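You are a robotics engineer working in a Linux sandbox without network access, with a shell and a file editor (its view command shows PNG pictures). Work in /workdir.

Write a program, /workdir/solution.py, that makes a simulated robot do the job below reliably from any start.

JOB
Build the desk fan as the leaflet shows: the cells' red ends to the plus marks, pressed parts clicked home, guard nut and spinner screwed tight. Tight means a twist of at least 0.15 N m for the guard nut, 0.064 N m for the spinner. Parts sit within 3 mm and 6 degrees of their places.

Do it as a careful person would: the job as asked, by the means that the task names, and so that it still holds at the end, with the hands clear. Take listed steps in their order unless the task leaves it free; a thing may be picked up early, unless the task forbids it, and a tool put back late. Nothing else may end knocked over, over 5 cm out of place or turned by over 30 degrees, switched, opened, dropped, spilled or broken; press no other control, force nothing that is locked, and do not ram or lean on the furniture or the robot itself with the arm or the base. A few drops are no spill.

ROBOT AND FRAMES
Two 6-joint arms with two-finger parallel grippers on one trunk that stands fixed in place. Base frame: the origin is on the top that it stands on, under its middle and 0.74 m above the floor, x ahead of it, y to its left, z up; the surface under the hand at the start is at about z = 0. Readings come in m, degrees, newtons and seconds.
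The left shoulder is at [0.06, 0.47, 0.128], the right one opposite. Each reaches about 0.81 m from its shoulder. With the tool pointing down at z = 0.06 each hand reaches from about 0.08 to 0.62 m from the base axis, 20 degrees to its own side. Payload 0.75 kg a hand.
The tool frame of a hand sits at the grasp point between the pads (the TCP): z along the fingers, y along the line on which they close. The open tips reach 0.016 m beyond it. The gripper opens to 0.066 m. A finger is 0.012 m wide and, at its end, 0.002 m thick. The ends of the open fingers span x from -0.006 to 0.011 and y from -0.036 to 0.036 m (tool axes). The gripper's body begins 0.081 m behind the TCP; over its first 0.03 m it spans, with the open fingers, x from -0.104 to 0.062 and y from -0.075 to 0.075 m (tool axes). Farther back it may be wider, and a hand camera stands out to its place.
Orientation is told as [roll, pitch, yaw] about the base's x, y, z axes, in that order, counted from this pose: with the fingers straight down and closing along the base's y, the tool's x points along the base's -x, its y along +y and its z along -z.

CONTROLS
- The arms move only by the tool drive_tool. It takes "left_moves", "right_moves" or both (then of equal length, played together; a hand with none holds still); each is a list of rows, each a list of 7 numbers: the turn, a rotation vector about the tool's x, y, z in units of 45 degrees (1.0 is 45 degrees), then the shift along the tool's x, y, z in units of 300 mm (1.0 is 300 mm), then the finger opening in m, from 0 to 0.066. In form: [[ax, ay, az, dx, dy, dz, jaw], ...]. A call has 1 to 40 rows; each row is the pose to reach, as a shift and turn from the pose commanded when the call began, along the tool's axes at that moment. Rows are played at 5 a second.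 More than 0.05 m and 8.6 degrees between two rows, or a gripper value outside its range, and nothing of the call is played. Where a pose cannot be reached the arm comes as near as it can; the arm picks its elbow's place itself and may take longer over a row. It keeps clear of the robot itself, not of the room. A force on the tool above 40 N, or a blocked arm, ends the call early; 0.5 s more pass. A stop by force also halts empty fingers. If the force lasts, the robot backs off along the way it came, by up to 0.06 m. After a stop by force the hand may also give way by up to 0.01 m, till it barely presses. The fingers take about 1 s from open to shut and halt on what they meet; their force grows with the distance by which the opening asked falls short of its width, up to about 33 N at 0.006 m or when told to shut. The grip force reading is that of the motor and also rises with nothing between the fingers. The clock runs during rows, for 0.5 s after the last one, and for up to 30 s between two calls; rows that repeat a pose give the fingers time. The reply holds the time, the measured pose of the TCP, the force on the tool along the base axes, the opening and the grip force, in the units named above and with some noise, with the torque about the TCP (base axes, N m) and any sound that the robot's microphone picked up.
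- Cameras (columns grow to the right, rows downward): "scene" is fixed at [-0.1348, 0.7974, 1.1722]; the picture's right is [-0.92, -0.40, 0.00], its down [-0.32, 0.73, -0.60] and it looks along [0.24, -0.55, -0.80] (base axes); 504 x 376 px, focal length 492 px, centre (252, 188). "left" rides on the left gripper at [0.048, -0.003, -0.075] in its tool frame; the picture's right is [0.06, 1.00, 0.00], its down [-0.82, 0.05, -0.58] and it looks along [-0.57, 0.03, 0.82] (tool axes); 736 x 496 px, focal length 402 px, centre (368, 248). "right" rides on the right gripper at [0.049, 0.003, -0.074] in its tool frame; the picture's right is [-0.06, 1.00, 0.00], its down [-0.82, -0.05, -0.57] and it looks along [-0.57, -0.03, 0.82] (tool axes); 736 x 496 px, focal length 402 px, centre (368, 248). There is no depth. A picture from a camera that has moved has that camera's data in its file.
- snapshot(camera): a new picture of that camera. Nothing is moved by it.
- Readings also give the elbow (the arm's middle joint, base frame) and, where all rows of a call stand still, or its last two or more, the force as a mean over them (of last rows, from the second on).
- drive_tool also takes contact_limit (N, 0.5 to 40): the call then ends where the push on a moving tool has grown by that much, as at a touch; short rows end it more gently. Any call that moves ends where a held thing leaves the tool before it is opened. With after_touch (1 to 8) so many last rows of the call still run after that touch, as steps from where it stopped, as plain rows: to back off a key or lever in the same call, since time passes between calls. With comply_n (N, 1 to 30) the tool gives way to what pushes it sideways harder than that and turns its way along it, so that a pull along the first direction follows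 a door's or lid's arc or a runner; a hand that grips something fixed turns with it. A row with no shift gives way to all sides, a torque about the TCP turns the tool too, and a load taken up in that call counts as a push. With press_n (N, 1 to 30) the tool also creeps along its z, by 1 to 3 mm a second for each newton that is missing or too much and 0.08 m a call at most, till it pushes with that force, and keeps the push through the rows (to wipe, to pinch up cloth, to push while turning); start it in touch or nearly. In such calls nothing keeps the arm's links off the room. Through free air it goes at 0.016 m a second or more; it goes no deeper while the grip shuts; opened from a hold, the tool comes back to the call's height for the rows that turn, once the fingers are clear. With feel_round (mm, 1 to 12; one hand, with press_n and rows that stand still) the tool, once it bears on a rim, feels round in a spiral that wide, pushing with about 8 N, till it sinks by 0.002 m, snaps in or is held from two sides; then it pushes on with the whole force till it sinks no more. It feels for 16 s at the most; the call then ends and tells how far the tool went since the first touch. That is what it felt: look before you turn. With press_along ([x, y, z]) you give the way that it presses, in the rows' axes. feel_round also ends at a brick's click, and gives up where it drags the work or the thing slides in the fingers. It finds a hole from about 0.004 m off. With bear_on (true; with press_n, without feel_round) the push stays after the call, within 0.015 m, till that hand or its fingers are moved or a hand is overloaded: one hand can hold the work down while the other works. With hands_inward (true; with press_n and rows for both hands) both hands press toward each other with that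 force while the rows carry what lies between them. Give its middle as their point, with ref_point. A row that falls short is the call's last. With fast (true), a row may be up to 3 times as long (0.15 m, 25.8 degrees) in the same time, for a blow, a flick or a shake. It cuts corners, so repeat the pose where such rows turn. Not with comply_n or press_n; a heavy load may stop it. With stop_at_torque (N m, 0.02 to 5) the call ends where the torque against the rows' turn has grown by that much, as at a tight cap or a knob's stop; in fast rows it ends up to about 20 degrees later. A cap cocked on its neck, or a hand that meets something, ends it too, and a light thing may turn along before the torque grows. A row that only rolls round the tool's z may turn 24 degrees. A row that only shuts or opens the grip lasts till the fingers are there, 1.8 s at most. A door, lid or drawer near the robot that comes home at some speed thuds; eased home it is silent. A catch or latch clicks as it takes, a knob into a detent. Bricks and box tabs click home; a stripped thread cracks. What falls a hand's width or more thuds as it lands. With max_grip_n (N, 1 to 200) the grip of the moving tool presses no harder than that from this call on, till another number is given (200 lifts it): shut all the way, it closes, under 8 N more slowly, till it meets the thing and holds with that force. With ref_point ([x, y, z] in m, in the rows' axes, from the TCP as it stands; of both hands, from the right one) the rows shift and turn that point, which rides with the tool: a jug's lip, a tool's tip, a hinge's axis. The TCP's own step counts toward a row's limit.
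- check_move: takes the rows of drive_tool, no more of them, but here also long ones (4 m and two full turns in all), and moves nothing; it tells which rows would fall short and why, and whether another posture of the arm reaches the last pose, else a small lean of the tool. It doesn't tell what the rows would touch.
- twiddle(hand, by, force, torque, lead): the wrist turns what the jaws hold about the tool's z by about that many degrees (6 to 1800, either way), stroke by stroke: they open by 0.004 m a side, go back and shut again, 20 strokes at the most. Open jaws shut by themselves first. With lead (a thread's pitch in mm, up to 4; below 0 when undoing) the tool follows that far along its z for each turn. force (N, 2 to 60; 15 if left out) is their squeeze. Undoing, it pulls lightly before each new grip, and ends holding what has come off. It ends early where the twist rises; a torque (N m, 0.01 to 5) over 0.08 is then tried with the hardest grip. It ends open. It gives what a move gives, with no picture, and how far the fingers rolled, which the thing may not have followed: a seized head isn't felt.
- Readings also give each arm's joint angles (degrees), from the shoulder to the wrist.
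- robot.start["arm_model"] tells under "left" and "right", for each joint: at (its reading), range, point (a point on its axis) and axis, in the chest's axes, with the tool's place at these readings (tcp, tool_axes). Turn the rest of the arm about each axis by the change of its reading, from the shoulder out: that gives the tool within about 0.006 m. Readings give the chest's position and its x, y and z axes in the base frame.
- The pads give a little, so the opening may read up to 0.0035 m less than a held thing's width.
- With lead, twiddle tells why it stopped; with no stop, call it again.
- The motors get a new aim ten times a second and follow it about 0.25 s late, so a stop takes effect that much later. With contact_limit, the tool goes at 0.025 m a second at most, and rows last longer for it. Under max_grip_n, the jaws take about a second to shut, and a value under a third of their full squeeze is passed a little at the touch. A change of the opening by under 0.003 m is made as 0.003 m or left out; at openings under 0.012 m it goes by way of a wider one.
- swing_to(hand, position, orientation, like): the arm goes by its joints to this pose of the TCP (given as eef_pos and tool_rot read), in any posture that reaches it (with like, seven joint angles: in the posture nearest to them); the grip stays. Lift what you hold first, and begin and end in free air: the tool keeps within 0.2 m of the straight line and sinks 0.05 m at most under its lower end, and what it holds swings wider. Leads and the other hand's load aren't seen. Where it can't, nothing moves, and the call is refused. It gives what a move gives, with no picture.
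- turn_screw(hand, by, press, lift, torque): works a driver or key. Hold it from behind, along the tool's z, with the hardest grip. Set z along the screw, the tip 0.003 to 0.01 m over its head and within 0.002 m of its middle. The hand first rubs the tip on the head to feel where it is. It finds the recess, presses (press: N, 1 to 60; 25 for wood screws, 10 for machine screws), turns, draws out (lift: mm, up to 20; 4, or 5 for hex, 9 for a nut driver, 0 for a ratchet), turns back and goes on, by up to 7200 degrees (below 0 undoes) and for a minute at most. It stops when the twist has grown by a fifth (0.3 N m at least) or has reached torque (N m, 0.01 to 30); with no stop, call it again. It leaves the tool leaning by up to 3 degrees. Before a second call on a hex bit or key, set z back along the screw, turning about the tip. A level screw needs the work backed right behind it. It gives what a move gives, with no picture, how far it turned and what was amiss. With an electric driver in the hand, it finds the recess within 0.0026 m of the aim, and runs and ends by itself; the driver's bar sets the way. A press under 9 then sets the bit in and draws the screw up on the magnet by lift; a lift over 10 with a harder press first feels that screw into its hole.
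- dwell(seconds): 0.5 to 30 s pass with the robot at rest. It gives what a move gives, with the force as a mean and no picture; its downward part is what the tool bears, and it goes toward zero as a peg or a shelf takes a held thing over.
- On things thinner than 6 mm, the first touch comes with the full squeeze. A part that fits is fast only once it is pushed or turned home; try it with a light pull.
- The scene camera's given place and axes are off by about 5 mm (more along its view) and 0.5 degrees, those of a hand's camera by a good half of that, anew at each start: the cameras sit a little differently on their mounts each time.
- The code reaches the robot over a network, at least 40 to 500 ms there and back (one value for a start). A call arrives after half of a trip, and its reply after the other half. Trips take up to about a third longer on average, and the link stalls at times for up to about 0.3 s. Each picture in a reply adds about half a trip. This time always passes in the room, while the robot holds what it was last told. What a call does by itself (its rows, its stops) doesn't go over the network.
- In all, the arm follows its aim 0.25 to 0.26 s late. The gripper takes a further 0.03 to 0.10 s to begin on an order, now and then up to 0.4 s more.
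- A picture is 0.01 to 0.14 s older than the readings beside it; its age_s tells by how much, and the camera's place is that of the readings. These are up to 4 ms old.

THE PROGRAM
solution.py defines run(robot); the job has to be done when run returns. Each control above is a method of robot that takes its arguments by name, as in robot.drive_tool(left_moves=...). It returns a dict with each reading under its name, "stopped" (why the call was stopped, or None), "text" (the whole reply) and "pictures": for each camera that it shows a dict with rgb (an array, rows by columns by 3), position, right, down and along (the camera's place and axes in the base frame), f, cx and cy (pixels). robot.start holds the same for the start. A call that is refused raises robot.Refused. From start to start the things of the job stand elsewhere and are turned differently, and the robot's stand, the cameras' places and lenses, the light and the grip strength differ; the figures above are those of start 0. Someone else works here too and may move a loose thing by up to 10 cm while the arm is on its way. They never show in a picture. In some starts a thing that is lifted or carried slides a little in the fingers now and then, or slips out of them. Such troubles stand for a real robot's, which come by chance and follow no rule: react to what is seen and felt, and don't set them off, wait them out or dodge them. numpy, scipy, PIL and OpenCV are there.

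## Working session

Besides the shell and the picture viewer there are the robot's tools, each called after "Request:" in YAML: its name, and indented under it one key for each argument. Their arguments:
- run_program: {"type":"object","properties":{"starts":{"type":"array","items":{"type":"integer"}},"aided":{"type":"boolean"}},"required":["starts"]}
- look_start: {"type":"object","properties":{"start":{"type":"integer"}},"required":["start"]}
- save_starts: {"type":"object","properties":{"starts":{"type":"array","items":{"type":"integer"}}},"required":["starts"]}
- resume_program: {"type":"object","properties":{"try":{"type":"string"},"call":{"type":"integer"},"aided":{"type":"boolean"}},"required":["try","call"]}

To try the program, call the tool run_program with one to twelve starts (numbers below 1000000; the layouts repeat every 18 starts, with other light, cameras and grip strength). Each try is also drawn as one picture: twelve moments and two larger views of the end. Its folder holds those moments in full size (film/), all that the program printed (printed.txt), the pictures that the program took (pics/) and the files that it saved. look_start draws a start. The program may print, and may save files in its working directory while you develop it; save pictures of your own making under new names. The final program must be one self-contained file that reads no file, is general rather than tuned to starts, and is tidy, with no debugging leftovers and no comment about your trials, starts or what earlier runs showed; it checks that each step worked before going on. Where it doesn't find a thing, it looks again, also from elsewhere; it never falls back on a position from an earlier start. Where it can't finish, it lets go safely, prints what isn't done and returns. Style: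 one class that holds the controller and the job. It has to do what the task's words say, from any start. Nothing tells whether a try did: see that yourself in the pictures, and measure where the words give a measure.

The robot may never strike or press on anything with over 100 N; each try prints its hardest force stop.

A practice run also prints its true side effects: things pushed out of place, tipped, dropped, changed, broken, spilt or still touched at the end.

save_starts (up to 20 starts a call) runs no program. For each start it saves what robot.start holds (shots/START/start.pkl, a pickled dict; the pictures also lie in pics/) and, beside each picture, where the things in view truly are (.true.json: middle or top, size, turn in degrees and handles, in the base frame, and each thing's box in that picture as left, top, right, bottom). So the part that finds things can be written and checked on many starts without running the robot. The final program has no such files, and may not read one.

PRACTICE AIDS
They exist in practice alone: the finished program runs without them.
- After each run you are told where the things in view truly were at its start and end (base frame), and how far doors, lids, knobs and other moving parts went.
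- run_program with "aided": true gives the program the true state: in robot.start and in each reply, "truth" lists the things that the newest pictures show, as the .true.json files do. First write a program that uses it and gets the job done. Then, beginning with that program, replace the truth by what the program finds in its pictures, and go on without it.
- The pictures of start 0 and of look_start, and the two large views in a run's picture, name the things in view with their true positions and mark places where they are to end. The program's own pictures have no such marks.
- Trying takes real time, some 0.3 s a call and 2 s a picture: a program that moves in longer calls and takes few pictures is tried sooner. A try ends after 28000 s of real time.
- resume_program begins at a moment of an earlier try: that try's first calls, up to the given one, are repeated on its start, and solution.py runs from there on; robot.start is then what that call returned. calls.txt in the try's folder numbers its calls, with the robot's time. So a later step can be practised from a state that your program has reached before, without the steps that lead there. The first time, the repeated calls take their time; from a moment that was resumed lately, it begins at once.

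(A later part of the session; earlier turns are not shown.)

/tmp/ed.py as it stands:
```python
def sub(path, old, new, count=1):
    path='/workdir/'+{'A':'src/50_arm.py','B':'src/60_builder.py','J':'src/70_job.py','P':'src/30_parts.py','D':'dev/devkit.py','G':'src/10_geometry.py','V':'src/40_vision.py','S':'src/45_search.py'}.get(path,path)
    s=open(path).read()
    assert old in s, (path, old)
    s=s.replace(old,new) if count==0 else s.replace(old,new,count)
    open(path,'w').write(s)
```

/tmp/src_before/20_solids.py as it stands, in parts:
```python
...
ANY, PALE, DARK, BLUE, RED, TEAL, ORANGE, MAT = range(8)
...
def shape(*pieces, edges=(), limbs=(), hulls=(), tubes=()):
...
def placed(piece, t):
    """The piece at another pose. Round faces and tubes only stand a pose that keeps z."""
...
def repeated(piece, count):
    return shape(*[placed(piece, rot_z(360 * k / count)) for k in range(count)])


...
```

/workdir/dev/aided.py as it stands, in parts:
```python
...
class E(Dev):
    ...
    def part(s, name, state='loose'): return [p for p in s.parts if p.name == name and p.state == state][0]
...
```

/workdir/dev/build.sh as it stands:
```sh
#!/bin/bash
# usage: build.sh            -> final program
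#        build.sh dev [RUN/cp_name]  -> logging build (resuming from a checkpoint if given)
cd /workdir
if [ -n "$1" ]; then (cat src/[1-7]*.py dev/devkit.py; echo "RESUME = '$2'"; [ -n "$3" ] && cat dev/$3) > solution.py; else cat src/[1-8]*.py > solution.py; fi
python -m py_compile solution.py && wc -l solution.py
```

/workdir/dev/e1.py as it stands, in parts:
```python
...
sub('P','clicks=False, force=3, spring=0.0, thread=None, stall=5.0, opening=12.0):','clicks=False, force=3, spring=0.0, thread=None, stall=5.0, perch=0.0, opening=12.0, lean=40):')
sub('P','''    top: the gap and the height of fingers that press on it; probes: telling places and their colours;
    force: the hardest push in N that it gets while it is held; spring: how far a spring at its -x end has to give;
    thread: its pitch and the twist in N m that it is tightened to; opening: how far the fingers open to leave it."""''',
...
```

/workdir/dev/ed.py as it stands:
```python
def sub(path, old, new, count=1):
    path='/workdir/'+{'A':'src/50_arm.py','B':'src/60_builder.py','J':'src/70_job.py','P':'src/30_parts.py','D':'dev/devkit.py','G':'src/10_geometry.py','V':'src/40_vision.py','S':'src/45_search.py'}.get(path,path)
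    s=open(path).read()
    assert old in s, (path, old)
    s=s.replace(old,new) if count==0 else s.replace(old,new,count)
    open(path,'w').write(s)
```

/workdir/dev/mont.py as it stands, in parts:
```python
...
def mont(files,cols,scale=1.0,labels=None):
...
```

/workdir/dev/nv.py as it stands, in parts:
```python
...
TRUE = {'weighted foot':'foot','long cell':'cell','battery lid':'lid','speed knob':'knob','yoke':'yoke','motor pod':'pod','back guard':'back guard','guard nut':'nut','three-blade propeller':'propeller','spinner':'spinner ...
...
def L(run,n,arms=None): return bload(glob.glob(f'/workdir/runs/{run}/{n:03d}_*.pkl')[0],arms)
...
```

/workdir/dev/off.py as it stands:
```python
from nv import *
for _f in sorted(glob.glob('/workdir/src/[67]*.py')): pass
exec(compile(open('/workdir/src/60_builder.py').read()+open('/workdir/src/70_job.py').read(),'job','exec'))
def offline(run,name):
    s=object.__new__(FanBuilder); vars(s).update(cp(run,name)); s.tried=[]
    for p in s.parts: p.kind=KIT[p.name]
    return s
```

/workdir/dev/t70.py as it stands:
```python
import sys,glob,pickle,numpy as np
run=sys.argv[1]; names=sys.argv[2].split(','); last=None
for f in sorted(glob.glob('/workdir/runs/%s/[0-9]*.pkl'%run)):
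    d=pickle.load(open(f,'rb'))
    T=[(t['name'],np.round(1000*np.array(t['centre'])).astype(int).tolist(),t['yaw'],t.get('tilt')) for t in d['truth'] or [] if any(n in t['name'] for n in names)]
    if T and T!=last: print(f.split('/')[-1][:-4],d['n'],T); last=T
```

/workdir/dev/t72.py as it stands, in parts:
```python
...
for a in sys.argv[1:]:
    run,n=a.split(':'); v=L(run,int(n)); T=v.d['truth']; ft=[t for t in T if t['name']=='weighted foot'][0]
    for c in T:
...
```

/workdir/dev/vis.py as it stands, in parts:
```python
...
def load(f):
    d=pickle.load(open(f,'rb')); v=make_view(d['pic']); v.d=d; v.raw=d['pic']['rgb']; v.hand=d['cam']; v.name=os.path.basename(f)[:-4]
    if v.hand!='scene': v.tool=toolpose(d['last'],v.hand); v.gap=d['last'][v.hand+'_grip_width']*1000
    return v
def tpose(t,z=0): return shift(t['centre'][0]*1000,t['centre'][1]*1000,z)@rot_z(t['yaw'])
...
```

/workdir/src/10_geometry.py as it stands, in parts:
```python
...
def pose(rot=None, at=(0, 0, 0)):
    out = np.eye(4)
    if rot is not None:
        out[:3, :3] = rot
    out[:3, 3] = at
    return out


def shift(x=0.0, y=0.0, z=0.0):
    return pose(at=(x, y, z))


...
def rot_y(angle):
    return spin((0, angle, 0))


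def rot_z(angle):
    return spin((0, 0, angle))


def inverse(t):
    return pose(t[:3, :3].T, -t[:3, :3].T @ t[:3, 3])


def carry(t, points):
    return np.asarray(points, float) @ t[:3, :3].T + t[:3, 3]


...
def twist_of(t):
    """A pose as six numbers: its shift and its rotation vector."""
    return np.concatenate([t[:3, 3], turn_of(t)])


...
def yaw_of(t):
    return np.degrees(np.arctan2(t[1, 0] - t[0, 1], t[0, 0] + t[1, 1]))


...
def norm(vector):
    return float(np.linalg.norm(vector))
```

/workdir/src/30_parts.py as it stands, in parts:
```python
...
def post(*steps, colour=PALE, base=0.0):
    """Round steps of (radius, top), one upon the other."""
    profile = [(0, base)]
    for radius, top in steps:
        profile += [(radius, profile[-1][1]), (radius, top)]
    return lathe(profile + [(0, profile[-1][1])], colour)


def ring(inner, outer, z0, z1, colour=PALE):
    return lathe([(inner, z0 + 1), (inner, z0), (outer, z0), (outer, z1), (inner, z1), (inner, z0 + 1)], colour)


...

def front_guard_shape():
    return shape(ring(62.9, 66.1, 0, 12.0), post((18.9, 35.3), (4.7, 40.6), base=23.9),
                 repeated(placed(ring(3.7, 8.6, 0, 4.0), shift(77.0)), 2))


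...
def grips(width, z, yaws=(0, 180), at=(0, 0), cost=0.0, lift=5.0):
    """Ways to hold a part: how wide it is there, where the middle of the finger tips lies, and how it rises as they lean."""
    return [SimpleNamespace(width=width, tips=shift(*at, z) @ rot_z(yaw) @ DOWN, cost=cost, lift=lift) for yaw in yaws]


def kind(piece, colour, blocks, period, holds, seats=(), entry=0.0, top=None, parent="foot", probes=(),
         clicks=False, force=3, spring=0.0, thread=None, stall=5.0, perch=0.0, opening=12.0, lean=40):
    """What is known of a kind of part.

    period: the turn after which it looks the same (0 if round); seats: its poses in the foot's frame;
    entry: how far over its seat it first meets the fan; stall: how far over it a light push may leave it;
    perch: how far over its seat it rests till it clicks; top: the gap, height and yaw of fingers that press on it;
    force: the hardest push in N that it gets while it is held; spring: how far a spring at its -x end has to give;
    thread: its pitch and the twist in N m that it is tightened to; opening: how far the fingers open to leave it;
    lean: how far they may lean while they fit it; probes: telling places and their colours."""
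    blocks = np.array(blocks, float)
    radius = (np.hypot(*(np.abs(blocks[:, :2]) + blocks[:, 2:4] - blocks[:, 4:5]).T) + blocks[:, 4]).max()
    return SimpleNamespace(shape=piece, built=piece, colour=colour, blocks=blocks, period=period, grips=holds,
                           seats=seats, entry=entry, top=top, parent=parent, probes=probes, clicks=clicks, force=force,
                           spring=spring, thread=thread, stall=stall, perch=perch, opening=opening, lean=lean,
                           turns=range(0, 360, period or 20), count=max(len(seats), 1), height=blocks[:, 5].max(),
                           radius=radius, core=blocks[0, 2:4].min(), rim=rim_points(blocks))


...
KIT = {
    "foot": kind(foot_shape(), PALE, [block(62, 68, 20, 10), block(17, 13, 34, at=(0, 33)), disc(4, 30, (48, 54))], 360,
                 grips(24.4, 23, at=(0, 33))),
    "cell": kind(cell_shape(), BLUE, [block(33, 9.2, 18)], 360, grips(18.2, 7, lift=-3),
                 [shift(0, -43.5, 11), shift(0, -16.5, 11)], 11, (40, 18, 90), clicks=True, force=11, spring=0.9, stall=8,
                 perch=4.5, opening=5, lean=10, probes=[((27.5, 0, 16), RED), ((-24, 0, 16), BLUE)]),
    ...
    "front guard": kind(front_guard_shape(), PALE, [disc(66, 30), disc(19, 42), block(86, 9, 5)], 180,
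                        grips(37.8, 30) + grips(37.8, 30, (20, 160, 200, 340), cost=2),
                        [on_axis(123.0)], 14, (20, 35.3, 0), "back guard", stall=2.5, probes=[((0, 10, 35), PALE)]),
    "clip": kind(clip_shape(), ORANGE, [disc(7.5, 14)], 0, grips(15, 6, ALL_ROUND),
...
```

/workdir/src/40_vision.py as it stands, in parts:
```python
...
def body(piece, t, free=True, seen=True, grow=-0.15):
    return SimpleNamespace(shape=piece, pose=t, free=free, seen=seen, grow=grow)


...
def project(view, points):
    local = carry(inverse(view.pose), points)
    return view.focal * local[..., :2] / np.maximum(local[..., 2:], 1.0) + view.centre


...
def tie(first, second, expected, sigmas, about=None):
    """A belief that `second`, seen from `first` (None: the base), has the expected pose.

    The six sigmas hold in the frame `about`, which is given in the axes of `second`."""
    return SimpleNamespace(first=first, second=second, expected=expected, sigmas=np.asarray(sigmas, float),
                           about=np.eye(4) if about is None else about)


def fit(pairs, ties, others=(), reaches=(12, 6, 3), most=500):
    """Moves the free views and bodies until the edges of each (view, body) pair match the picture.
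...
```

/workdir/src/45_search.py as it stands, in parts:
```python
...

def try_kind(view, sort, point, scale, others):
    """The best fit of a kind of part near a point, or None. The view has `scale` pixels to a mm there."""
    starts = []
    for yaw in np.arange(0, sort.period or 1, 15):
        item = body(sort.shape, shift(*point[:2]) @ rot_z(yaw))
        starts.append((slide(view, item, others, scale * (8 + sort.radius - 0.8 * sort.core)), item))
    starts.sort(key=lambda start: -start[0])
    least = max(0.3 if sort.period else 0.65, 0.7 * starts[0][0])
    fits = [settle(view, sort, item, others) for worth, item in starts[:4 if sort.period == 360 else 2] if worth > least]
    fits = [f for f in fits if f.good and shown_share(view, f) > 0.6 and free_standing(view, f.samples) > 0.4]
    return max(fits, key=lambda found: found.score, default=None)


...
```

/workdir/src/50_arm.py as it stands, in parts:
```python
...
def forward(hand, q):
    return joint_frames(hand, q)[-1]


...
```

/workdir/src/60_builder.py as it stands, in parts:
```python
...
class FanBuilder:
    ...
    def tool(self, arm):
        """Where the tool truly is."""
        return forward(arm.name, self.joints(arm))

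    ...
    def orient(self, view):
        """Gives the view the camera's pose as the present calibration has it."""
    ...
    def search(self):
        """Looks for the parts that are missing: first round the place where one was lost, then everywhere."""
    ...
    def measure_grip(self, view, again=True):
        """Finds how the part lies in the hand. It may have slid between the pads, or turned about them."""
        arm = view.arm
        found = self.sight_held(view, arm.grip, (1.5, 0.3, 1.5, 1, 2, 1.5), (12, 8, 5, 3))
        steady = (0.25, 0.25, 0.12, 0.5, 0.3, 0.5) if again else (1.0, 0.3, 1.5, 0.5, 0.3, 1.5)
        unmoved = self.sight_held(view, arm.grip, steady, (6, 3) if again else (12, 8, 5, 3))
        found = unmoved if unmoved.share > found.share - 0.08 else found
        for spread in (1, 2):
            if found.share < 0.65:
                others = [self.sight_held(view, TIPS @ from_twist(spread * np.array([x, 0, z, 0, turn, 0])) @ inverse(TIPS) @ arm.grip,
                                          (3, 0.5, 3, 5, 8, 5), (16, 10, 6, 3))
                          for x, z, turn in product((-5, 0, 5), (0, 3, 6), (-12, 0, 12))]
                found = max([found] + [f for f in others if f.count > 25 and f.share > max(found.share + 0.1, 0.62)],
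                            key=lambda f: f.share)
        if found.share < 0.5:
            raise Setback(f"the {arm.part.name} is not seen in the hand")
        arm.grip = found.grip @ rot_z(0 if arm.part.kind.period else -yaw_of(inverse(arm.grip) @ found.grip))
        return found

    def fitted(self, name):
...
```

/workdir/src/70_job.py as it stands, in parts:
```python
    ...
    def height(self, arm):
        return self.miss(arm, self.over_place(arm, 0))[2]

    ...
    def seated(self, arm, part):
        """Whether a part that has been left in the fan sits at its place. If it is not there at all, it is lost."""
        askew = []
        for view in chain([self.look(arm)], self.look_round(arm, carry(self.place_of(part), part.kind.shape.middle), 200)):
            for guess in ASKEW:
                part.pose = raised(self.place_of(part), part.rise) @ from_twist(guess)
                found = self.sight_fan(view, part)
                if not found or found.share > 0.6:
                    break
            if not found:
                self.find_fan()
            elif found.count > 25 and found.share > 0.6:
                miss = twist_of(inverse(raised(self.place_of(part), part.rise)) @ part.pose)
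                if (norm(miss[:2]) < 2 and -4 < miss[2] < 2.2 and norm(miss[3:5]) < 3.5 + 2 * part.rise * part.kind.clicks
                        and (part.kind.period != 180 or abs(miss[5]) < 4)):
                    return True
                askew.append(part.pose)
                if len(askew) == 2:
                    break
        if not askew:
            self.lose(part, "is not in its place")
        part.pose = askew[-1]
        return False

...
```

```bash
cd /workdir/dev; cat > e2.py <<'EOF'
from ed import sub
sub('P','''def front_guard_shape():
    return shape(ring(62.9, 66.1, 0, 12.0), post((18.9, 35.3), (4.7, 40.6), base=23.9),
                 repeated(placed(ring(3.7, 8.6, 0, 4.0), shift(77.0)), 2))
''','''def front_guard_ears():
    return repeated(placed(ring(3.7, 8.6, 0, 4.0), shift(77.0)), 2)


def front_guard_shape():
    return shape(ring(62.9, 66.1, 0, 12.0), post((18.9, 35.3), (4.7, 40.6), base=23.9), front_guard_ears())
''')
sub('P','parent="foot", probes=(),\n','parent="foot", probes=(), key=None,\n')
sub('P','probes: telling places and their colours."""','probes: telling places and their colours;\n    key: the small pieces by which alone its turn shows."""')
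sub('P','''parent=parent, probes=probes, clicks=clicks, force=force,
                           spring=spring,''','''parent=parent, probes=probes, key=key, clicks=clicks,
                           force=force, spring=spring,''')
sub('P','''grips(37.8, 30, (20, 160, 200, 340), cost=2),''','''grips(37.8, 30, (20, 160, 200, 340), cost=6),''')
sub('P','''stall=2.5, probes=[((0, 10, 35), PALE)]),''','''stall=2.5, probes=[((0, 10, 35), PALE)],
                        key=front_guard_ears()),''')
sub('S','''def try_kind(''','''def keyed(view, sort, t):
    """The pose of a part, turned about its axis to where the view shows its key."""
    view.pose, view.free, tries = view.read.copy(), False, [(0.55, 0.0)]
    for turn in range(-20, 21, 4) if sort.key else ():
        item = body(sort.key, t @ rot_z(turn))
        found = fit([(view, item)], [tie(None, item, item.pose, (0.4, 0.4, 0.4, 0.2, 0.2, 3))])[0]
        tries.append((found.share * (found.count > 60), yaw_of(inverse(t) @ item.pose)))
    view.free = True
    return t @ rot_z(max(tries)[1])


def try_kind(''')
sub('B','''        arm.grip = found.grip @ rot_z(0 if arm.part.kind.period else -yaw_of(inverse(arm.grip) @ found.grip))
''','''        grip = found.grip @ rot_z(0 if arm.part.kind.period else -yaw_of(inverse(arm.grip) @ found.grip))
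        arm.grip = inverse(view.tool) @ keyed(view, arm.part.kind, view.tool @ grip)
''')
sub('J','''            elif found.count > 25 and found.share > 0.6:
''','''            elif found.count > 25 and found.share > 0.6:
                part.pose = keyed(view, part.kind, part.pose)
''')
EOF
python e2.py; cd ..; for s in 293 296 301 304 297 298 311 314; do echo "== $s"; sed -n '/===== cell0/,/===== lid0/p' runs/032_start$s/dev.txt | grep "push\|heard\|press\|SETB\|miss cell\|choose\|=====\|stopped" | sed -E 's/^\[[0-9]+ t[0-9]+ r[0-9]+ p[0-9]+\] +//; s/ F \[[^]]*\]//; s/.*miss cell/miss/; s/push . ([0-9.]+) \[[^]]* (-?[0-9.]+) *\].*/\1:\2/; s/.*heard.: .(.*).\}/\U\1/; s/choose cell .*(lean [0-9]+).*/\1/; s/ +/ /g' | tr '\n' '|' | cut -c1-900; echo; done
```

```text
== 293
===== cell0|lean 0|3:4.6|7:3.5|SNAP|11:0.6|===== cell1|choose cell [222.3 497. 0. ] NONE met 5|lean 30|lean 0|3:4.|7:0.9|SNAP|7:-0.7|===== lid0|

== 296
===== cell0|lean 0|3:0.9|3:0.4|SNAP|7:-1.9|===== cell1|choose cell [ 93.2 351.1 0. ] NONE|lean 20|lean 0|3:3.9|7:1.1|SNAP|7:-1.2|===== lid0|

== 301
===== cell0|lean 0|SNAP|3:-1.2|===== cell1|lean 0| #170 drive_tool {'stopped': 'stopped in row 4 (left hand): the held thing left the tool; the commanded pose is now the measured one'}| SETBACK the cell slipped out of the fingers|lean 0|3:0.|3:-0.1|SNAP|7:-2.2|===== lid0|

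== 304
===== cell0|lean 0|3:3.8|7:2.2|7:1.4|SNAP|11:-0.5|===== cell1|lean 0|3:3.6|7:1.3|7:0.5|SNAP|11:-1.|===== lid0|

== 297
===== cell0|lean 0|3:4.3|7:3.1|11:1.6|miss [ 0.2 -0.3 -4. 1.2 -1.1 0.2] rise 4.5|miss [-0.1 -0.5 -3.5 0.2 0.1 2. ] rise 4.5|press cell 1|4.0:2.1|SNAP|8.5:-1.1|pressed 0|===== cell1|lean 0|3:4.2|7:2.1|SNAP|7:0.3|===== lid0|

== 298
===== cell0|lean 0|3:13.3|3:13.|7:6.3|7:4.6|7:3.|7:2.7|SNAP|11:-0.9|===== cell1|lean 0|3:2.|SNAP|7:-0.6|===== lid0|

== 311
===== cell0|lean 0|3:1.7|SNAP|7:-0.7|===== cell1|choose cell [222.5 497.4 0. ] NONE met 5|lean 30|lean 0|3:5.3|7:5.1|11:4.4|miss [-0.3 -0.2 2.4 0. -3.4 -0.2] rise 4.5|miss [-1. 2.1 -3.3 -0.5 -1.8 3. ] rise 4.5| SETBACK the cell sits askew|miss [-0. -0.3 0.1 0.7 -2.9 2. ] rise 4.5|press cell 1|4.0:6.5|8.5:6.3|13.0:6.2|17.5:6.2|22.0:5.9| #256 drive_tool {'stopped': 'stopped in row 5 (left hand): the force on the tool passed its limit at 40 N (the readings are from after the stop); the commanded pose is now the measured one'}|26.5:6.1| #258 drive_tool {'stopped': 'stopped in row 5 (left hand): the force on the tool passed its limit at 40 N (the readings are from after the stop); the commanded pose is now the measured one'}|31.0:6.9|pressed 1|miss [ 0.4 -0.3 3.8 0.2 -2.5 -0.7] rise 0.0|miss [-1.7 2.9 -0.7 -0.4 -1. 1.6] rise 0.0| SETBACK the cell sits askew|miss [-1.1 2.1 -0.1 0.1 -1.8 0.4] r

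== 314
===== cell0|lean 0|3:1.8|SNAP|7:0.7|===== cell1|choose cell [ 94.1 350.7 0. ] NONE|lean 20|lean 0|3:4.1|SNAP|7:0.|===== lid0|
```

```bash
cd /workdir; sed -n '/===== cell1/,/===== lid0/p' runs/032_start311/dev.txt | grep -v "check_move\|sight cell" | sed -E 's/ t[0-9]+ r[0-9]+//; s/ +/ /g; s/the force on the tool.*//' | cut -c1-170 | sed -n '5,60p'; cd dev; cat t72.py | head -12; python t70.py 032_start311 "long cell,foot" | grep cell1 | sed "s/('long cell rest[^)]*)//; s/weighted //; s/long //g" | cut -c1-170 | tail -9
```

```text
[185 p40] held 0.98 158 [-0. -0. -0. -0.1 -0.1 0.1] gap 16.6
[193 p41] choose cell [280.7 340.3 0. ] left lean 0 gap 38 score 13.2 q [-31. -4. 137. 0. 46. 77.]
[205 p44] held 0.85 204 [-0.3 0.1 -0. 0. 0.1 0.5] gap 16.6
[207 p45] fan foot 0.97/350 cell 0.63/138 [ 0.9 -1.4 -0.2 0.8]
[209 p46] held 0.78 203 [ 0. 0. 0. -0.1 -0.1 -0.1] gap 16.6
[209 p46] fan foot 0.92/342 cell 0.80/161 [ 0.2 -0. 0.1 0.1]
[213 p47] held 0.75 204 [ 0.1 -0. -0. -0. 0. -0. ] gap 16.6
[213 p47] fan foot 0.94/350 cell 0.63/150 [-0.1 -0.2 -0.2 -0.3]
[230 p47] push l 3 [-0.3 0.1 5.3] F [ 3. -6. 9.] 10.1(0.4) 8.0(0.9) t(1.6) 7.3(1.5) t(0.6) 5.8(0.4) t(1.8) 5.6(0.2) t(1.7) 5.4(0.3) 5.2(0.4) 5.1(0.3) t(1.4) 5.3(0.4)
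[231 p47] push l 7 [-0.2 0.2 5.1] F [ 2. -6. 11.] 
[232 p47] push l 11 [-0.2 0.2 4.4] F [ 3. -5. 14.] 
[233 p48] held 0.73 159 [ 0.2 0.1 -1.8 -0. -3.9 -0. ] gap 16.6
[237 p49] fan foot 0.93/350 cell 0.85/158 cell 0.97/202 [0.5 0. 0.2 0.2] miss cell [-0.3 -0.2 2.4 0. -3.4 -0.2] rise 4.5
[239 p50] fan foot 0.96/350 cell 0.92/216 cell 0.90/240 [-0.3 0.1 0.1 -0. ] miss cell [-1. 2.1 -3.3 -0.5 -1.8 3. ] rise 4.5
 SETBACK the cell sits askew
[239 p50] RECOVER after the cell sits askew
[242 p51] fan foot 0.94/350 cell 0.99/196 ? 0.87/233 [-0.4 -0.1 0.1 0. ] miss cell [-0. -0.3 0.1 0.7 -2.9 2. ] rise 4.5
[242 p51] press cell 1
[244 p52] fan foot 0.97/350 cell 0.98/135 cell 0.74/167 [ 0.3 0.2 -0.1 -0.1]
[251 p52] push l 4.0 [ 0.8 -0.6 6.5] F [ 4. -9. 10.] 
[252 p52] push l 8.5 [ 0.9 -0.3 6.3] F [ 3. -4. 14.] 
[253 p52] push l 13.0 [ 0.9 -0.1 6.2] F [ 4. -4. 19.] 
[254 p52] push l 17.5 [1.1 0.2 6.2] F [ 5. -7. 23.] 
[255 p52] push l 22.0 [1.3 0. 5.9] F [ 8. -14. 30.] 
 #256 drive_tool {'stopped': 'stopped in row 5 (left hand): 
[257 p52] push l 26.5 [1.3 0.6 6.1] F [ 3. -2. 2.] 
 #258 drive_tool {'stopped': 'stopped in row 5 (left hand): 
[259 p52] push l 31.0 [1.2 0.7 6.9] F [ 0. -1. -0.] 
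[261 p52] pressed 1
[262 p53] fan foot 0.99/350 cell 0.99/177 cell 0.99/181 [ 0.2 -0.2 0.1 -0. ] miss cell [ 0.4 -0.3 3.8 0.2 -2.5 -0.7] rise 0.0
[264 p54] fan foot 0.93/350 cell 0.99/198 cell 0.90/238 [-0.4 0.2 -0.1 0.1] miss cell [-1.7 2.9 -0.7 -0.4 -1. 1.6] rise 0.0
 SETBACK the cell sits askew
[264 p54] RECOVER after the cell sits askew
[267 p55] fan foot 0.93/350 cell 0.99/196 ? 0.92/246 [ 0.1 -0.4 0.1 -0. ] miss cell [-1.1 2.1 -0.1 0.1 -1.8 0.4] rise 0.0
[269 p56] fan foot 0.94/350 cell 0.99/198 ? 0.90/239 [ 0.2 0.3 -0.1 0. ] miss cell [-1.7 2.9 -0.8 -0.4 -1.2 1.5] rise 0.0
[269 p56] choose cell [240.2 53.5 10.2] left lean 0 gap 23 score 7.8 q [-66. 27. 89. -1. 64. -68.]
[271 p57] fan foot 0.93/350 cell 0.99/200 ? 0.87/241 [-0.1 -0.3 0.1 -0. ] miss cell [-1.5 -0.9 -0.7 0.8 -1.8 -2.3] rise 0.0
[273 p58] fan foot 0.91/350 cell 0.83/123 ? 0.80/244 [ 0.1 0.1 -0.3 0. ] miss cell [-0.9 -0.5 0.5 1.9 -3.4 -2. ] rise 0.0
[282 p59] held 0.69 200 [-0. 0. -0.4 0. 0.1 -0.1] gap 16.6
[284 p60] held 0.73 201 [ 1.5 0.1 -2.7 0.2 2.9 0.3] gap 16.6
[293 p61] choose cell [179.6 158.3 0. ] left lean 0 gap 38 score 13.3 q [-69. 9. 121. 0. 50. -71.]
[304 p64] held 0.85 201 [-0.1 -0. -0.1 0. 0.1 0. ] gap 16.6
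[306 p65] fan foot 0.98/350 cell 0.79/158 [ 0.2 -0.7 -0.2 0.1]
[308 p66] held 0.80 201 [-0. 0. 0. -0. 0.1 -0. ] gap 16.6
[308 p66] fan foot 0.92/350 cell 0.78/175 [ 0. 0.1 0.2 -0. ]
[311 p67] held 0.79 201 [ 0. 0.1 0.1 -0. 0.1 0.1] gap 16.6
[311 p67] fan foot 0.94/350 cell 0.60/164 [-0.2 0.1 0.2 -0. ]
[328 p67] push l 3 [-0.7 0.2 3. ] F [-1. 5. 4.] 10.0(1.0) t(0.8) 6.6(0.9) 5.3(0.8) 5.2(0.7) 4.8(0.8) 4.4(1.0) 4.4(1.0) 4.4(1.0) 4.3(1.0)
[329 p67] push l 7 [-0.7 0.6 1.1] F [ 1. -4. 8.] 
 #330 drive_tool {'heard': 'snap'}
[330 p67] push l 7 [-0.6 0.6 -0.4] F [ 2. -5. 13.] 
[333 p67] truth foot [0.231, 0.04] -179.0 [('cell', 0, -18, 41, 0), ('cell', -1, -44, 20, -1)]
[333 p67] ===== lid0
from nv import *
for a in sys.argv[1:]:
    run,n=a.split(':'); v=L(run,int(n)); T=v.d['truth']; ft=[t for t in T if t['name']=='weighted foot'][0]
    for c in T:
        if c['name']=='long cell' and c['centre'][2]>0.015: print(a,carry(inverse(tpose(ft)),1000*np.array(c['centre'])),{k:x for k,x in c.items() if k not in('name','centre','box')},'cam',carry(inverse(tpose(ft)),v.pose[:3,3]))
054_l_cell1 264 [('foot', [231, 40, 17], -179.0, 0), ('cell', [231, 57, 25], 179.0, 12), ('cell', [231, 84, 20], -180.0, 0), ]
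057_l_cell1 271 [('foot', [231, 40, 17], -179.0, 0), ('cell', [231, 57, 25], 179.0, 12), ('cell', [231, 84, 20], -180.0, 0)]
059_l_cell1 282 [('foot', [231, 40, 17], -179.0, 0), ('cell', [231, 58, 58], 179.0, 11), ('cell', [231, 84, 20], -180.0, 0)]
060_l_cell1 284 [('foot', [231, 40, 17], -179.0, 0), ('cell', [171, 157, 41], -178.0, 8), ('cell', [231, 84, 20], -180.0, 0), ]
061_l_cell1 293 [('foot', [231, 40, 17], -179.0, 0), ('cell', [173, 158, 9], -177.0, 0), ('cell', [231, 84, 20], -180.0, 0), ]
064_l_cell1 304 [('foot', [231, 40, 17], -179.0, 0), ('cell', [172, 159, 45], -177.0, 0), ('cell', [231, 84, 20], -180.0, 0), ]
065_l_cell1 306 [('foot', [231, 40, 17], -179.0, 0), ('cell', [204, 128, 74], -179.0, 0), ('cell', [231, 84, 20], -180.0, 0), ]
066_l_cell1 308 [('foot', [231, 40, 17], -179.0, 0), ('cell', [231, 56, 52], -179.0, 0), ('cell', [231, 84, 20], -180.0, 0)]
067_l_cell1 311 [('foot', [231, 40, 17], -179.0, 0), ('cell', [231, 58, 41], -179.0, 0), ('cell', [231, 84, 20], -180.0, 0)]
```

```bash
cd /workdir/dev; cat > t76.py <<'EOF'
from off import *
run=sys.argv[1]; ims=[]
for n in map(int,sys.argv[2:]):
    v=L(run,n); T=v.d['truth']; ft=[t for t in T if t['name']=='weighted foot'][0]
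    print(n,[(carry(inverse(tpose(ft)),1000*np.array(c['centre'])).round(1).tolist(),c['yaw'],c.get('tilt'),c['size']) for c in T if c['name']=='long cell' and c['centre'][2]>0.015])
    F=[p for p in v.d['parts'] if p[0]=='foot'][0][2]; c=project(v,carry(F,(0,-22,20))).astype(int); r=int(60*v.focal/norm(carry(F,(0,-22,20))-v.pose[:3,3]))
    im=cv2.getRectSubPix(np.ascontiguousarray(v.raw[:,:,::-1]),(2*r,2*r),(float(c[0]),float(c[1]))); ims.append(cv2.resize(im,(420,420),interpolation=cv2.INTER_CUBIC))
cv2.imwrite('m1.png',mont(ims,3,1))
EOF
python t76.py 032_start311 48 50 52 | cut -c1-200
```

```text
48 [([0.7, -17.0, 25.0], -179.0, 8, [0.065, 0.018, 0.018]), ([0.2, -44.0, 20.0], -180.0, 0, [0.065, 0.018, 0.018])]
50 [([0.7, -17.0, 25.0], -179.0, 9, [0.065, 0.018, 0.018]), ([0.2, -44.0, 20.0], -180.0, 0, [0.065, 0.018, 0.018])]
52 [([0.7, -17.0, 25.0], -179.0, 9, [0.065, 0.018, 0.018]), ([0.2, -44.0, 20.0], -180.0, 0, [0.065, 0.018, 0.018])]
```

View /workdir/dev/m1.png

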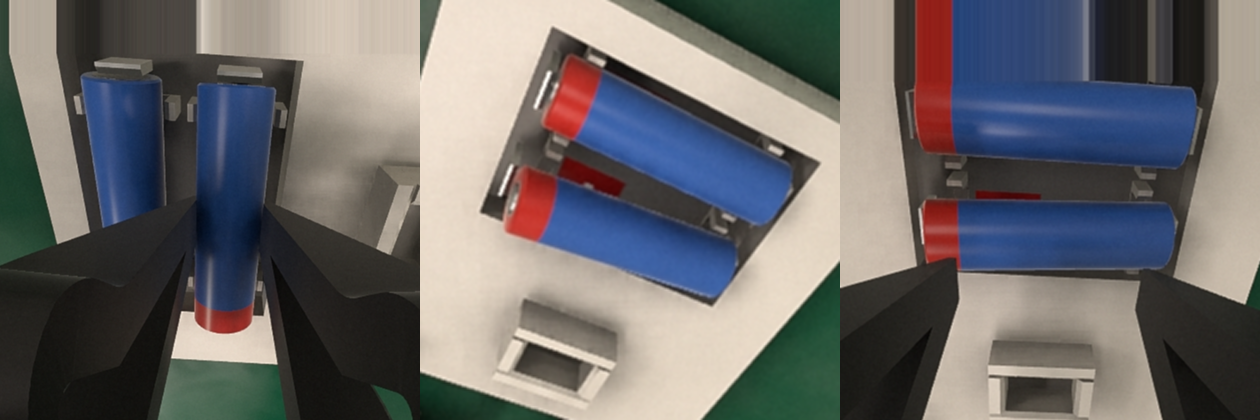

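```bash
cd /workdir/dev; cat > t77.py <<'EOF'
from off import *
# per cell insertion: true tilt and believed pitch at last look before lowering, then the push record
import re
for run in sorted(glob.glob('/workdir/runs/03[02]_start*')):
    run=os.path.basename(run); txt=open(f'/workdir/runs/{run}/dev.txt').read()
    for f in sorted(glob.glob(f'/workdir/runs/{run}/[0-9]*_cell[01].pkl')):
        n=int(os.path.basename(f)[:3]); 
        if not re.search(r' p%d\] +push'%n,txt): continue
        d=pickle.load(open(f,'rb'))
        if not d['held']: continue
        v=L(run,n); T=d['truth']; ft=[t for t in T if t['name']=='weighted foot'][0]
        c=max((c for c in T if c['name']=='long cell'),key=lambda c:c['centre'][2]); F=[p for p in d['parts'] if p[0]=='foot'][0][2]
        b=inverse(F)@v.tool@d['arm']['grip']; tw=twist_of(b); tl=inverse(F)@v.tool
        P=re.findall(r' p%d\] +push . ([0-9.]+) \[ *(\S+) +(\S+) +(\S+?) *\]'%n,txt)
        print(run[1:3],run[-3:],n,'true tilt',c['tilt'],'x %.1f'%carry(inverse(tpose(ft)),1000*np.array(c['centre']))[0],'| bel x %.1f pitch %.1f'%(carry(b,(0,0,9))[0],tw[4]),'cam side %+d'%np.sign(tl[0,0]),' '.join('%s:%s(%s)'%(p[0],p[3],p[1]) for p in P))
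EOF
OMP_NUM_THREADS=1 python t77.py | cut -c1-150
```

```text
30 271 36 true tilt 3 x 1.0 | bel x 0.5 pitch 0.1 cam side -1 3:16.6(-1.8) 3:13.7(-1.7) 3:12.3(-1.6) 7:6.5(22.8) 7:6.2(23.4) 11:6.3(27.) 15:4.7(40.6) 
30 271 45 true tilt 5 x 2.0 | bel x 1.0 pitch -0.3 cam side -1 3:1.9(-0.6) 3:1.9(-0.5) 7:1.2(0.3) 11:-3.3(8.5) 11:-4.8(9.)
30 271 51 true tilt 1 x 2.3 | bel x 0.7 pitch 0.0 cam side +1 3:2.3(-0.1) 7:-1.7(0.4) 7:-3.7(1.)
30 275 36 true tilt 6 x 1.0 | bel x 0.6 pitch -0.1 cam side -1 3:3.9(0.3) 7:3.8(0.8) 11:3.(1.3) 15:0.2(5.9) 15:-1.1(7.2)
30 275 53 true tilt 1 x 0.4 | bel x 1.0 pitch -0.1 cam side +1 3:3.2(-0.2) 7:2.2(7.7)
30 277 44 true tilt 1 x 1.0 | bel x 1.2 pitch -0.0 cam side -1 3:4.4(-0.3) 7:2.4(0.3) 7:1.3(0.4) 11:-0.6(1.1)
30 277 50 true tilt 1 x 0.3 | bel x -0.0 pitch 0.1 cam side -1 3:4.6(0.1) 7:2.5(0.7) 7:2.1(0.8) 11:-0.3(2.4)
30 278 36 true tilt 1 x 0.0 | bel x 1.0 pitch 0.0 cam side -1 3:4.1(-0.5) 7:3.2(1.9) 11:1.7(5.2) 11:-2.5(6.4)
30 279 36 true tilt 1 x 0.0 | bel x 0.5 pitch -0.1 cam side +1 3:4.3(-0.6) 7:0.6(2.5)
30 279 42 true tilt 2 x 1.3 | bel x 1.7 pitch -0.5 cam side +1 3:1.7(-0.4) 7:0.(0.1)
30 281 31 true tilt 0 x 1.0 | bel x 0.9 pitch 0.0 cam side -1 3:4.8(0.2) 7:3.2(-0.9) 7:2.6(-2.6) 11:1.8(-4.) 15:-0.5(-20.6) 15:-3.3(-23.) 15:-3.7(-23.
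30 281 40 true tilt 1 x 14.2 | bel x 0.6 pitch 0.2 cam side -1 3:11.3(-0.5) 3:7.4(-0.1) 3:4.2(-0.4) 3:4.1(-0.4) 7:2.9(-7.3) 11:2.8(-7.5) 15:-4.1(-16.4
30 281 70 true tilt 2 x 1.2 | bel x 1.2 pitch 0.1 cam side +1 3:2.1(-0.6) 3:0.8(-0.4) 7:-1.(-0.6)
30 283 36 true tilt 1 x 1.0 | bel x 1.0 pitch 0.0 cam side +1 3:2.4(-0.8) 7:-0.2(2.2) 7:-0.2(2.1) 11:-3.4(17.8)
30 283 49 true tilt 2 x 1.1 | bel x 1.2 pitch 0.2 cam side +1 3:2.6(-0.5) 7:-0.7(0.2)
30 286 50 true tilt 0 x 0.0 | bel x 0.7 pitch 0.2 cam side +1 3:1.1(-0.8) 7:-0.7(-0.2)
30 286 56 true tilt 0 x 1.0 | bel x 0.4 pitch -0.2 cam side -1 3:3.4(-0.4) 7:1.4(0.1) 7:0.5(0.2) 11:-1.5(0.3)
32 293 36 true tilt 3 x 1.0 | bel x 0.7 pitch -0.1 cam side -1 3:4.6(-0.2) 7:3.5(0.1) 11:0.6(-0.)
32 293 47 true tilt 2 x 1.0 | bel x 1.2 pitch -0.4 cam side -1 3:4.(0.3) 7:0.9(0.5) 7:-0.7(0.3)
32 296 39 true tilt 22 x 0.0 | bel x 0.4 pitch -0.0 cam side -1 3:0.9(-1.2) 3:0.4(-1.1) 7:-1.9(-1.1)
32 296 50 true tilt 1 x 1.0 | bel x 1.3 pitch -0.2 cam side +1 3:3.9(-0.5) 7:1.1(-0.6) 7:-1.2(-0.8)
32 297 36 true tilt 0 x 1.8 | bel x 1.7 pitch -0.0 cam side +1 3:4.3(-0.5) 7:3.1(-0.5) 11:1.6(-0.4)
32 297 46 true tilt 1 x 0.3 | bel x 0.0 pitch 0.0 cam side +1 3:4.2(-0.6) 7:2.1(-0.7) 7:0.3(-0.6)
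32 298 41 true tilt 2 x 1.0 | bel x 1.3 pitch -0.5 cam side +1 3:13.3(-1.8) 3:13.(-1.7) 7:6.3(-0.7) 7:4.6(-0.7) 7:3.(-0.9) 7:2.7(-0.9) 11:-0.9(-0.9)
32 298 47 true tilt 0 x 1.0 | bel x 0.7 pitch -0.1 cam side -1 3:2.(0.4) 7:-0.6(0.1)
32 301 36 true tilt 1 x -0.8 | bel x 0.1 pitch -0.2 cam side +1 3:-1.2(-1.)
32 301 45 true tilt 1 x 0.7 | bel x 1.3 pitch -0.1 cam side +1 3:0.(-0.1) 3:-0.1(-0.1) 7:-2.2(0.1)
32 304 41 true tilt 1 x 1.0 | bel x 0.8 pitch -0.2 cam side +1 3:3.8(-1.) 7:2.2(-0.9) 7:1.4(-0.8) 11:-0.5(-0.9)
32 304 47 true tilt 0 x 1.0 | bel x 0.4 pitch 0.1 cam side -1 3:3.6(0.1) 7:1.3(-0.1) 7:0.5(0.) 11:-1.(-0.)
32 311 36 true tilt 0 x 1.0 | bel x 0.9 pitch 0.1 cam side -1 3:1.7(-1.5) 7:-0.7(-1.2)
32 311 47 true tilt 1 x 0.7 | bel x 0.0 pitch -0.2 cam side -1 3:5.3(-0.3) 7:5.1(-0.2) 11:4.4(-0.2)
32 311 67 true tilt 0 x -0.3 | bel x 0.5 pitch 0.0 cam side +1 3:3.(-0.7) 7:1.1(-0.7) 7:-0.4(-0.6)
32 314 36 true tilt 0 x 0.0 | bel x 1.1 pitch -0.1 cam side +1 3:1.8(-0.8) 7:0.7(-0.5)
32 314 47 true tilt 0 x 1.0 | bel x 1.6 pitch -0.3 cam side +1 3:4.1(-0.6) 7:0.(-0.9)
```

```bash
cd /workdir/dev; cat > t78.py <<'EOF'
from off import *
run=sys.argv[1]
for grp in sys.argv[2:]:
    vs=[FanBuilder.orient(None,L(run,int(n))) for n in grp.split(',')]
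    F=[p for p in vs[-1].d['parts'] if p[0]=='foot'][0][2]
    for pitch in (-8,0,8):
        for v in vs: v.pose=v.read.copy()
        foot=body(KIT['foot'].shape,F,free=False); c0=body(KIT['cell'].shape,F@KIT['cell'].seats[0],free=False)
        c=body(KIT['cell'].shape,F@KIT['cell'].seats[1]@shift(0,0,13.5)@rot_y(pitch)@shift(0,0,-9))
        r=fit([(v,b) for v in vs for b in (foot,c0,c)],[tie(None,v,v.read,2*v.sigmas) for v in vs]+[tie(None,c,c.pose,(5,5,5,0.5,15,5),shift(0,0,9))],reaches=(12,8,5,3))
        print(grp,pitch,twist_of(inverse(F)@c.pose@shift(0,0,9)),['%.2f'%x.share for x in r[2::3]])
EOF
OMP_NUM_THREADS=1 python t78.py 032_start311 49,50,51,52 53,54,55,56
```

```text
49,50,51,52 -8 [  0.15 -16.83  24.87   0.04  -6.71   0.21] ['0.90', '0.87', '0.83', '0.99']
49,50,51,52 0 [  0.15 -16.83  24.88   0.05  -6.7    0.22] ['0.89', '0.87', '0.83', '0.98']
49,50,51,52 8 [  0.15 -16.83  24.89   0.07  -6.66   0.21] ['0.89', '0.88', '0.83', '0.99']
53,54,55,56 -8 [  0.02 -17.01  24.54   0.14  -6.5   -1.63] ['0.99', '0.87', '0.86', '0.86']
53,54,55,56 0 [  0.02 -17.02  24.55   0.03  -6.48  -1.63] ['0.99', '0.87', '0.86', '0.86']
53,54,55,56 8 [  0.01 -16.99  24.5   -0.08  -6.47  -1.62] ['0.99', '0.87', '0.86', '0.86']
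```

```bash
cd /workdir/dev; python - <<'EOF'
from ed import sub
sub('P','''clicks=True, force=11, spring=0.9, stall=8,
                 perch=4.5,''','''clicks=True, force=15, spring=0.9, stall=3.5,
                 perch=2,''')
EOF
cd ..
grep -B7 "clip does not" runs/032_start301/dev.txt | sed -E 's/ t[0-9]+ r[0-9]+//; s/ +/ /g' | cut -c1-190; grep -B8 "propeller does not" runs/032_start297/dev.txt | sed -E 's/ t[0-9]+ r[0-9]+//; s/ +/ /g' | cut -c1-190;  grep -A3 "propeller does not" runs/032_start297/dev.txt | tail -2 | cut -c1-150
```

```text
[993 p137] held 0.76 66 [-0.1 0. 0. -0. -0. 0. ] gap 13.7
[993 p137] fan foot 0.61/116 back 0.73/269 front 0.78/350 [ 0.1 -0. -0.2 -0.2]
[995 p138] held 0.77 65 [-0. -0. 0. -0.1 -0. 0. ] gap 13.7
[995 p138] fan foot 0.57/115 back 0.72/245 front 0.81/350 [-0. -0.1 0.1 -0.1]
[1006 p138] sink 11 [0.1 0.1 0.5]
[1013 p138] push r 3 [-0.9 -0.6 8.6] F [ -9. -15. -4.] 12.3(1.8) t(0.9) 9.1(1.0) t(0.9) 8.8(1.3) t(0.5)
[1014 p138] push r 3 [-0.8 -0.4 7.7] F [ 0. -1. 3.] 
 SETBACK the clip does not go in
[1016 p138] RECOVER after the clip does not go in
[652 p98] fan foot 0.95/63 back 0.97/132 nut 0.94/33 [ 0. 0.4 0.3 -0.3]
[656 p99] held 0.93 282 [-0. -0. 0. 0. 0. -0.] gap 26.2
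[656 p99] fan foot 0.93/68 lid 0.86/70 back 0.97/177 nut 0.95/20 [ 0.3 0. -0.2 -0.1]
[672 p99] push l 3 [ 0.2 0.5 22.5] F [ 3. -6. 6.] 26.7(0.6) 26.5(1.6) t(1.3) 25.1(0.8) t(1.0) 25.2(0.5) 25.0(1.4) t(1.3)
[673 p99] push l 3 [ 0.1 0.6 18.9] F [ 3. -7. 6.] 
[674 p99] push l 3 [ 0.1 0.5 15.4] F [ 3. -7. 6.] 
[675 p99] push l 3 [ 0.1 0.3 12.5] F [ 3. -8. 5.] 
[676 p99] push l 3 [ 0.1 0.6 11.2] F [ 3. -5. 5.] 
 SETBACK the propeller does not go in
[678 p99] RECOVER after the propeller does not go in
[691 t1109 r1217 p101]   sight propeller 0.98 0.98 408  [-0.2 -0.1  0. ]
[691 t1109 r1218 p101] choose propeller [520.8 420.   -0. ] left lean 0 gap 48 score 13.9 q [ -6.  29.  87.   0.  64. -15.]
```

```bash
cd /workdir/dev; python - <<'EOF'
from ed import sub
sub('J','force += 4 * (self.height(arm) > before - 1.5)','force += 4 * (self.height(arm) > before - 1)')
sub('P','(16, 19.7, 0), "pod", stall=6),','(16, 19.7, 0), "pod", force=7, stall=6),')
EOF
cat > t79.py <<'EOF'
from nv import *
import re
INV={v:k for k,v in TRUE.items()}
for f in sorted(glob.glob('/workdir/runs/0[23]*_start*/dev.txt')):
    lines=open(f).read().split('\n'); run=f.split('/')[3]
    for i,l in enumerate(lines):
        m=re.search(r'SETBACK the (.*) slipped',l)
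        if m:
            p=[re.search(r' p(\d+)\]',x) for x in lines[:i]]; p=int([x for x in p if x][-1].group(1)); out=[]; ref=None
            for n in (p,p+1,p+2,p+3):
                g=glob.glob(f'/workdir/runs/{run}/{n:03d}_*.pkl')
                if not g: continue
                d=pickle.load(open(g[0],'rb')); c=[t for t in d['truth'] or [] if t['name']==INV[m.group(1)]]
                if c:
                    tl=forward(d['arm']['name'],d['joints'])[:3,3]; c=min(c,key=lambda t:norm(1000*np.array(t['centre'][:2])-tl[:2]))
                    s='%s t%s'%((1000*np.array(c['centre'])).round().astype(int).tolist(),c.get('tilt'))
                    if not out or out[-1][1:]!=s: out.append(('H' if d['held'] else ' ')+s)
            print(run,m.group(1),*out)
EOF
python t79.py | cut -c1-170
```

```text
024_start223 cell  [147, 71, 9] t0  [147, 71, 9] t1
024_start223 cell  [147, 71, 9] t1  [146, 70, 9] t0
024_start223 cell  [146, 70, 9] t0  [148, 70, 9] t7
028_start229 cap  [429, -312, 5] t0  [428, -313, 5] t0
028_start239 pod  [335, -258, 44] t0  [332, -260, 44] t0
028_start239 propeller H[326, 472, 48] t0  [391, 299, 10] t0
028_start241 cell  [248, 57, 25] t21  [248, 85, 20] t1
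029_start253 cell H[247, 83, 56] t37  [336, 86, 19] t46
029_start269 yoke H[237, 6, 75] t1  [237, 1, 57] t11
032_start296 cell  [239, -7, 9] t0  [239, -8, 9] t24
032_start301 cell  [282, 425, 9] t0  [284, 427, 9] t4
```

```bash
cd /workdir; dev/build.sh dev
```

```text
2300 solution.py
```

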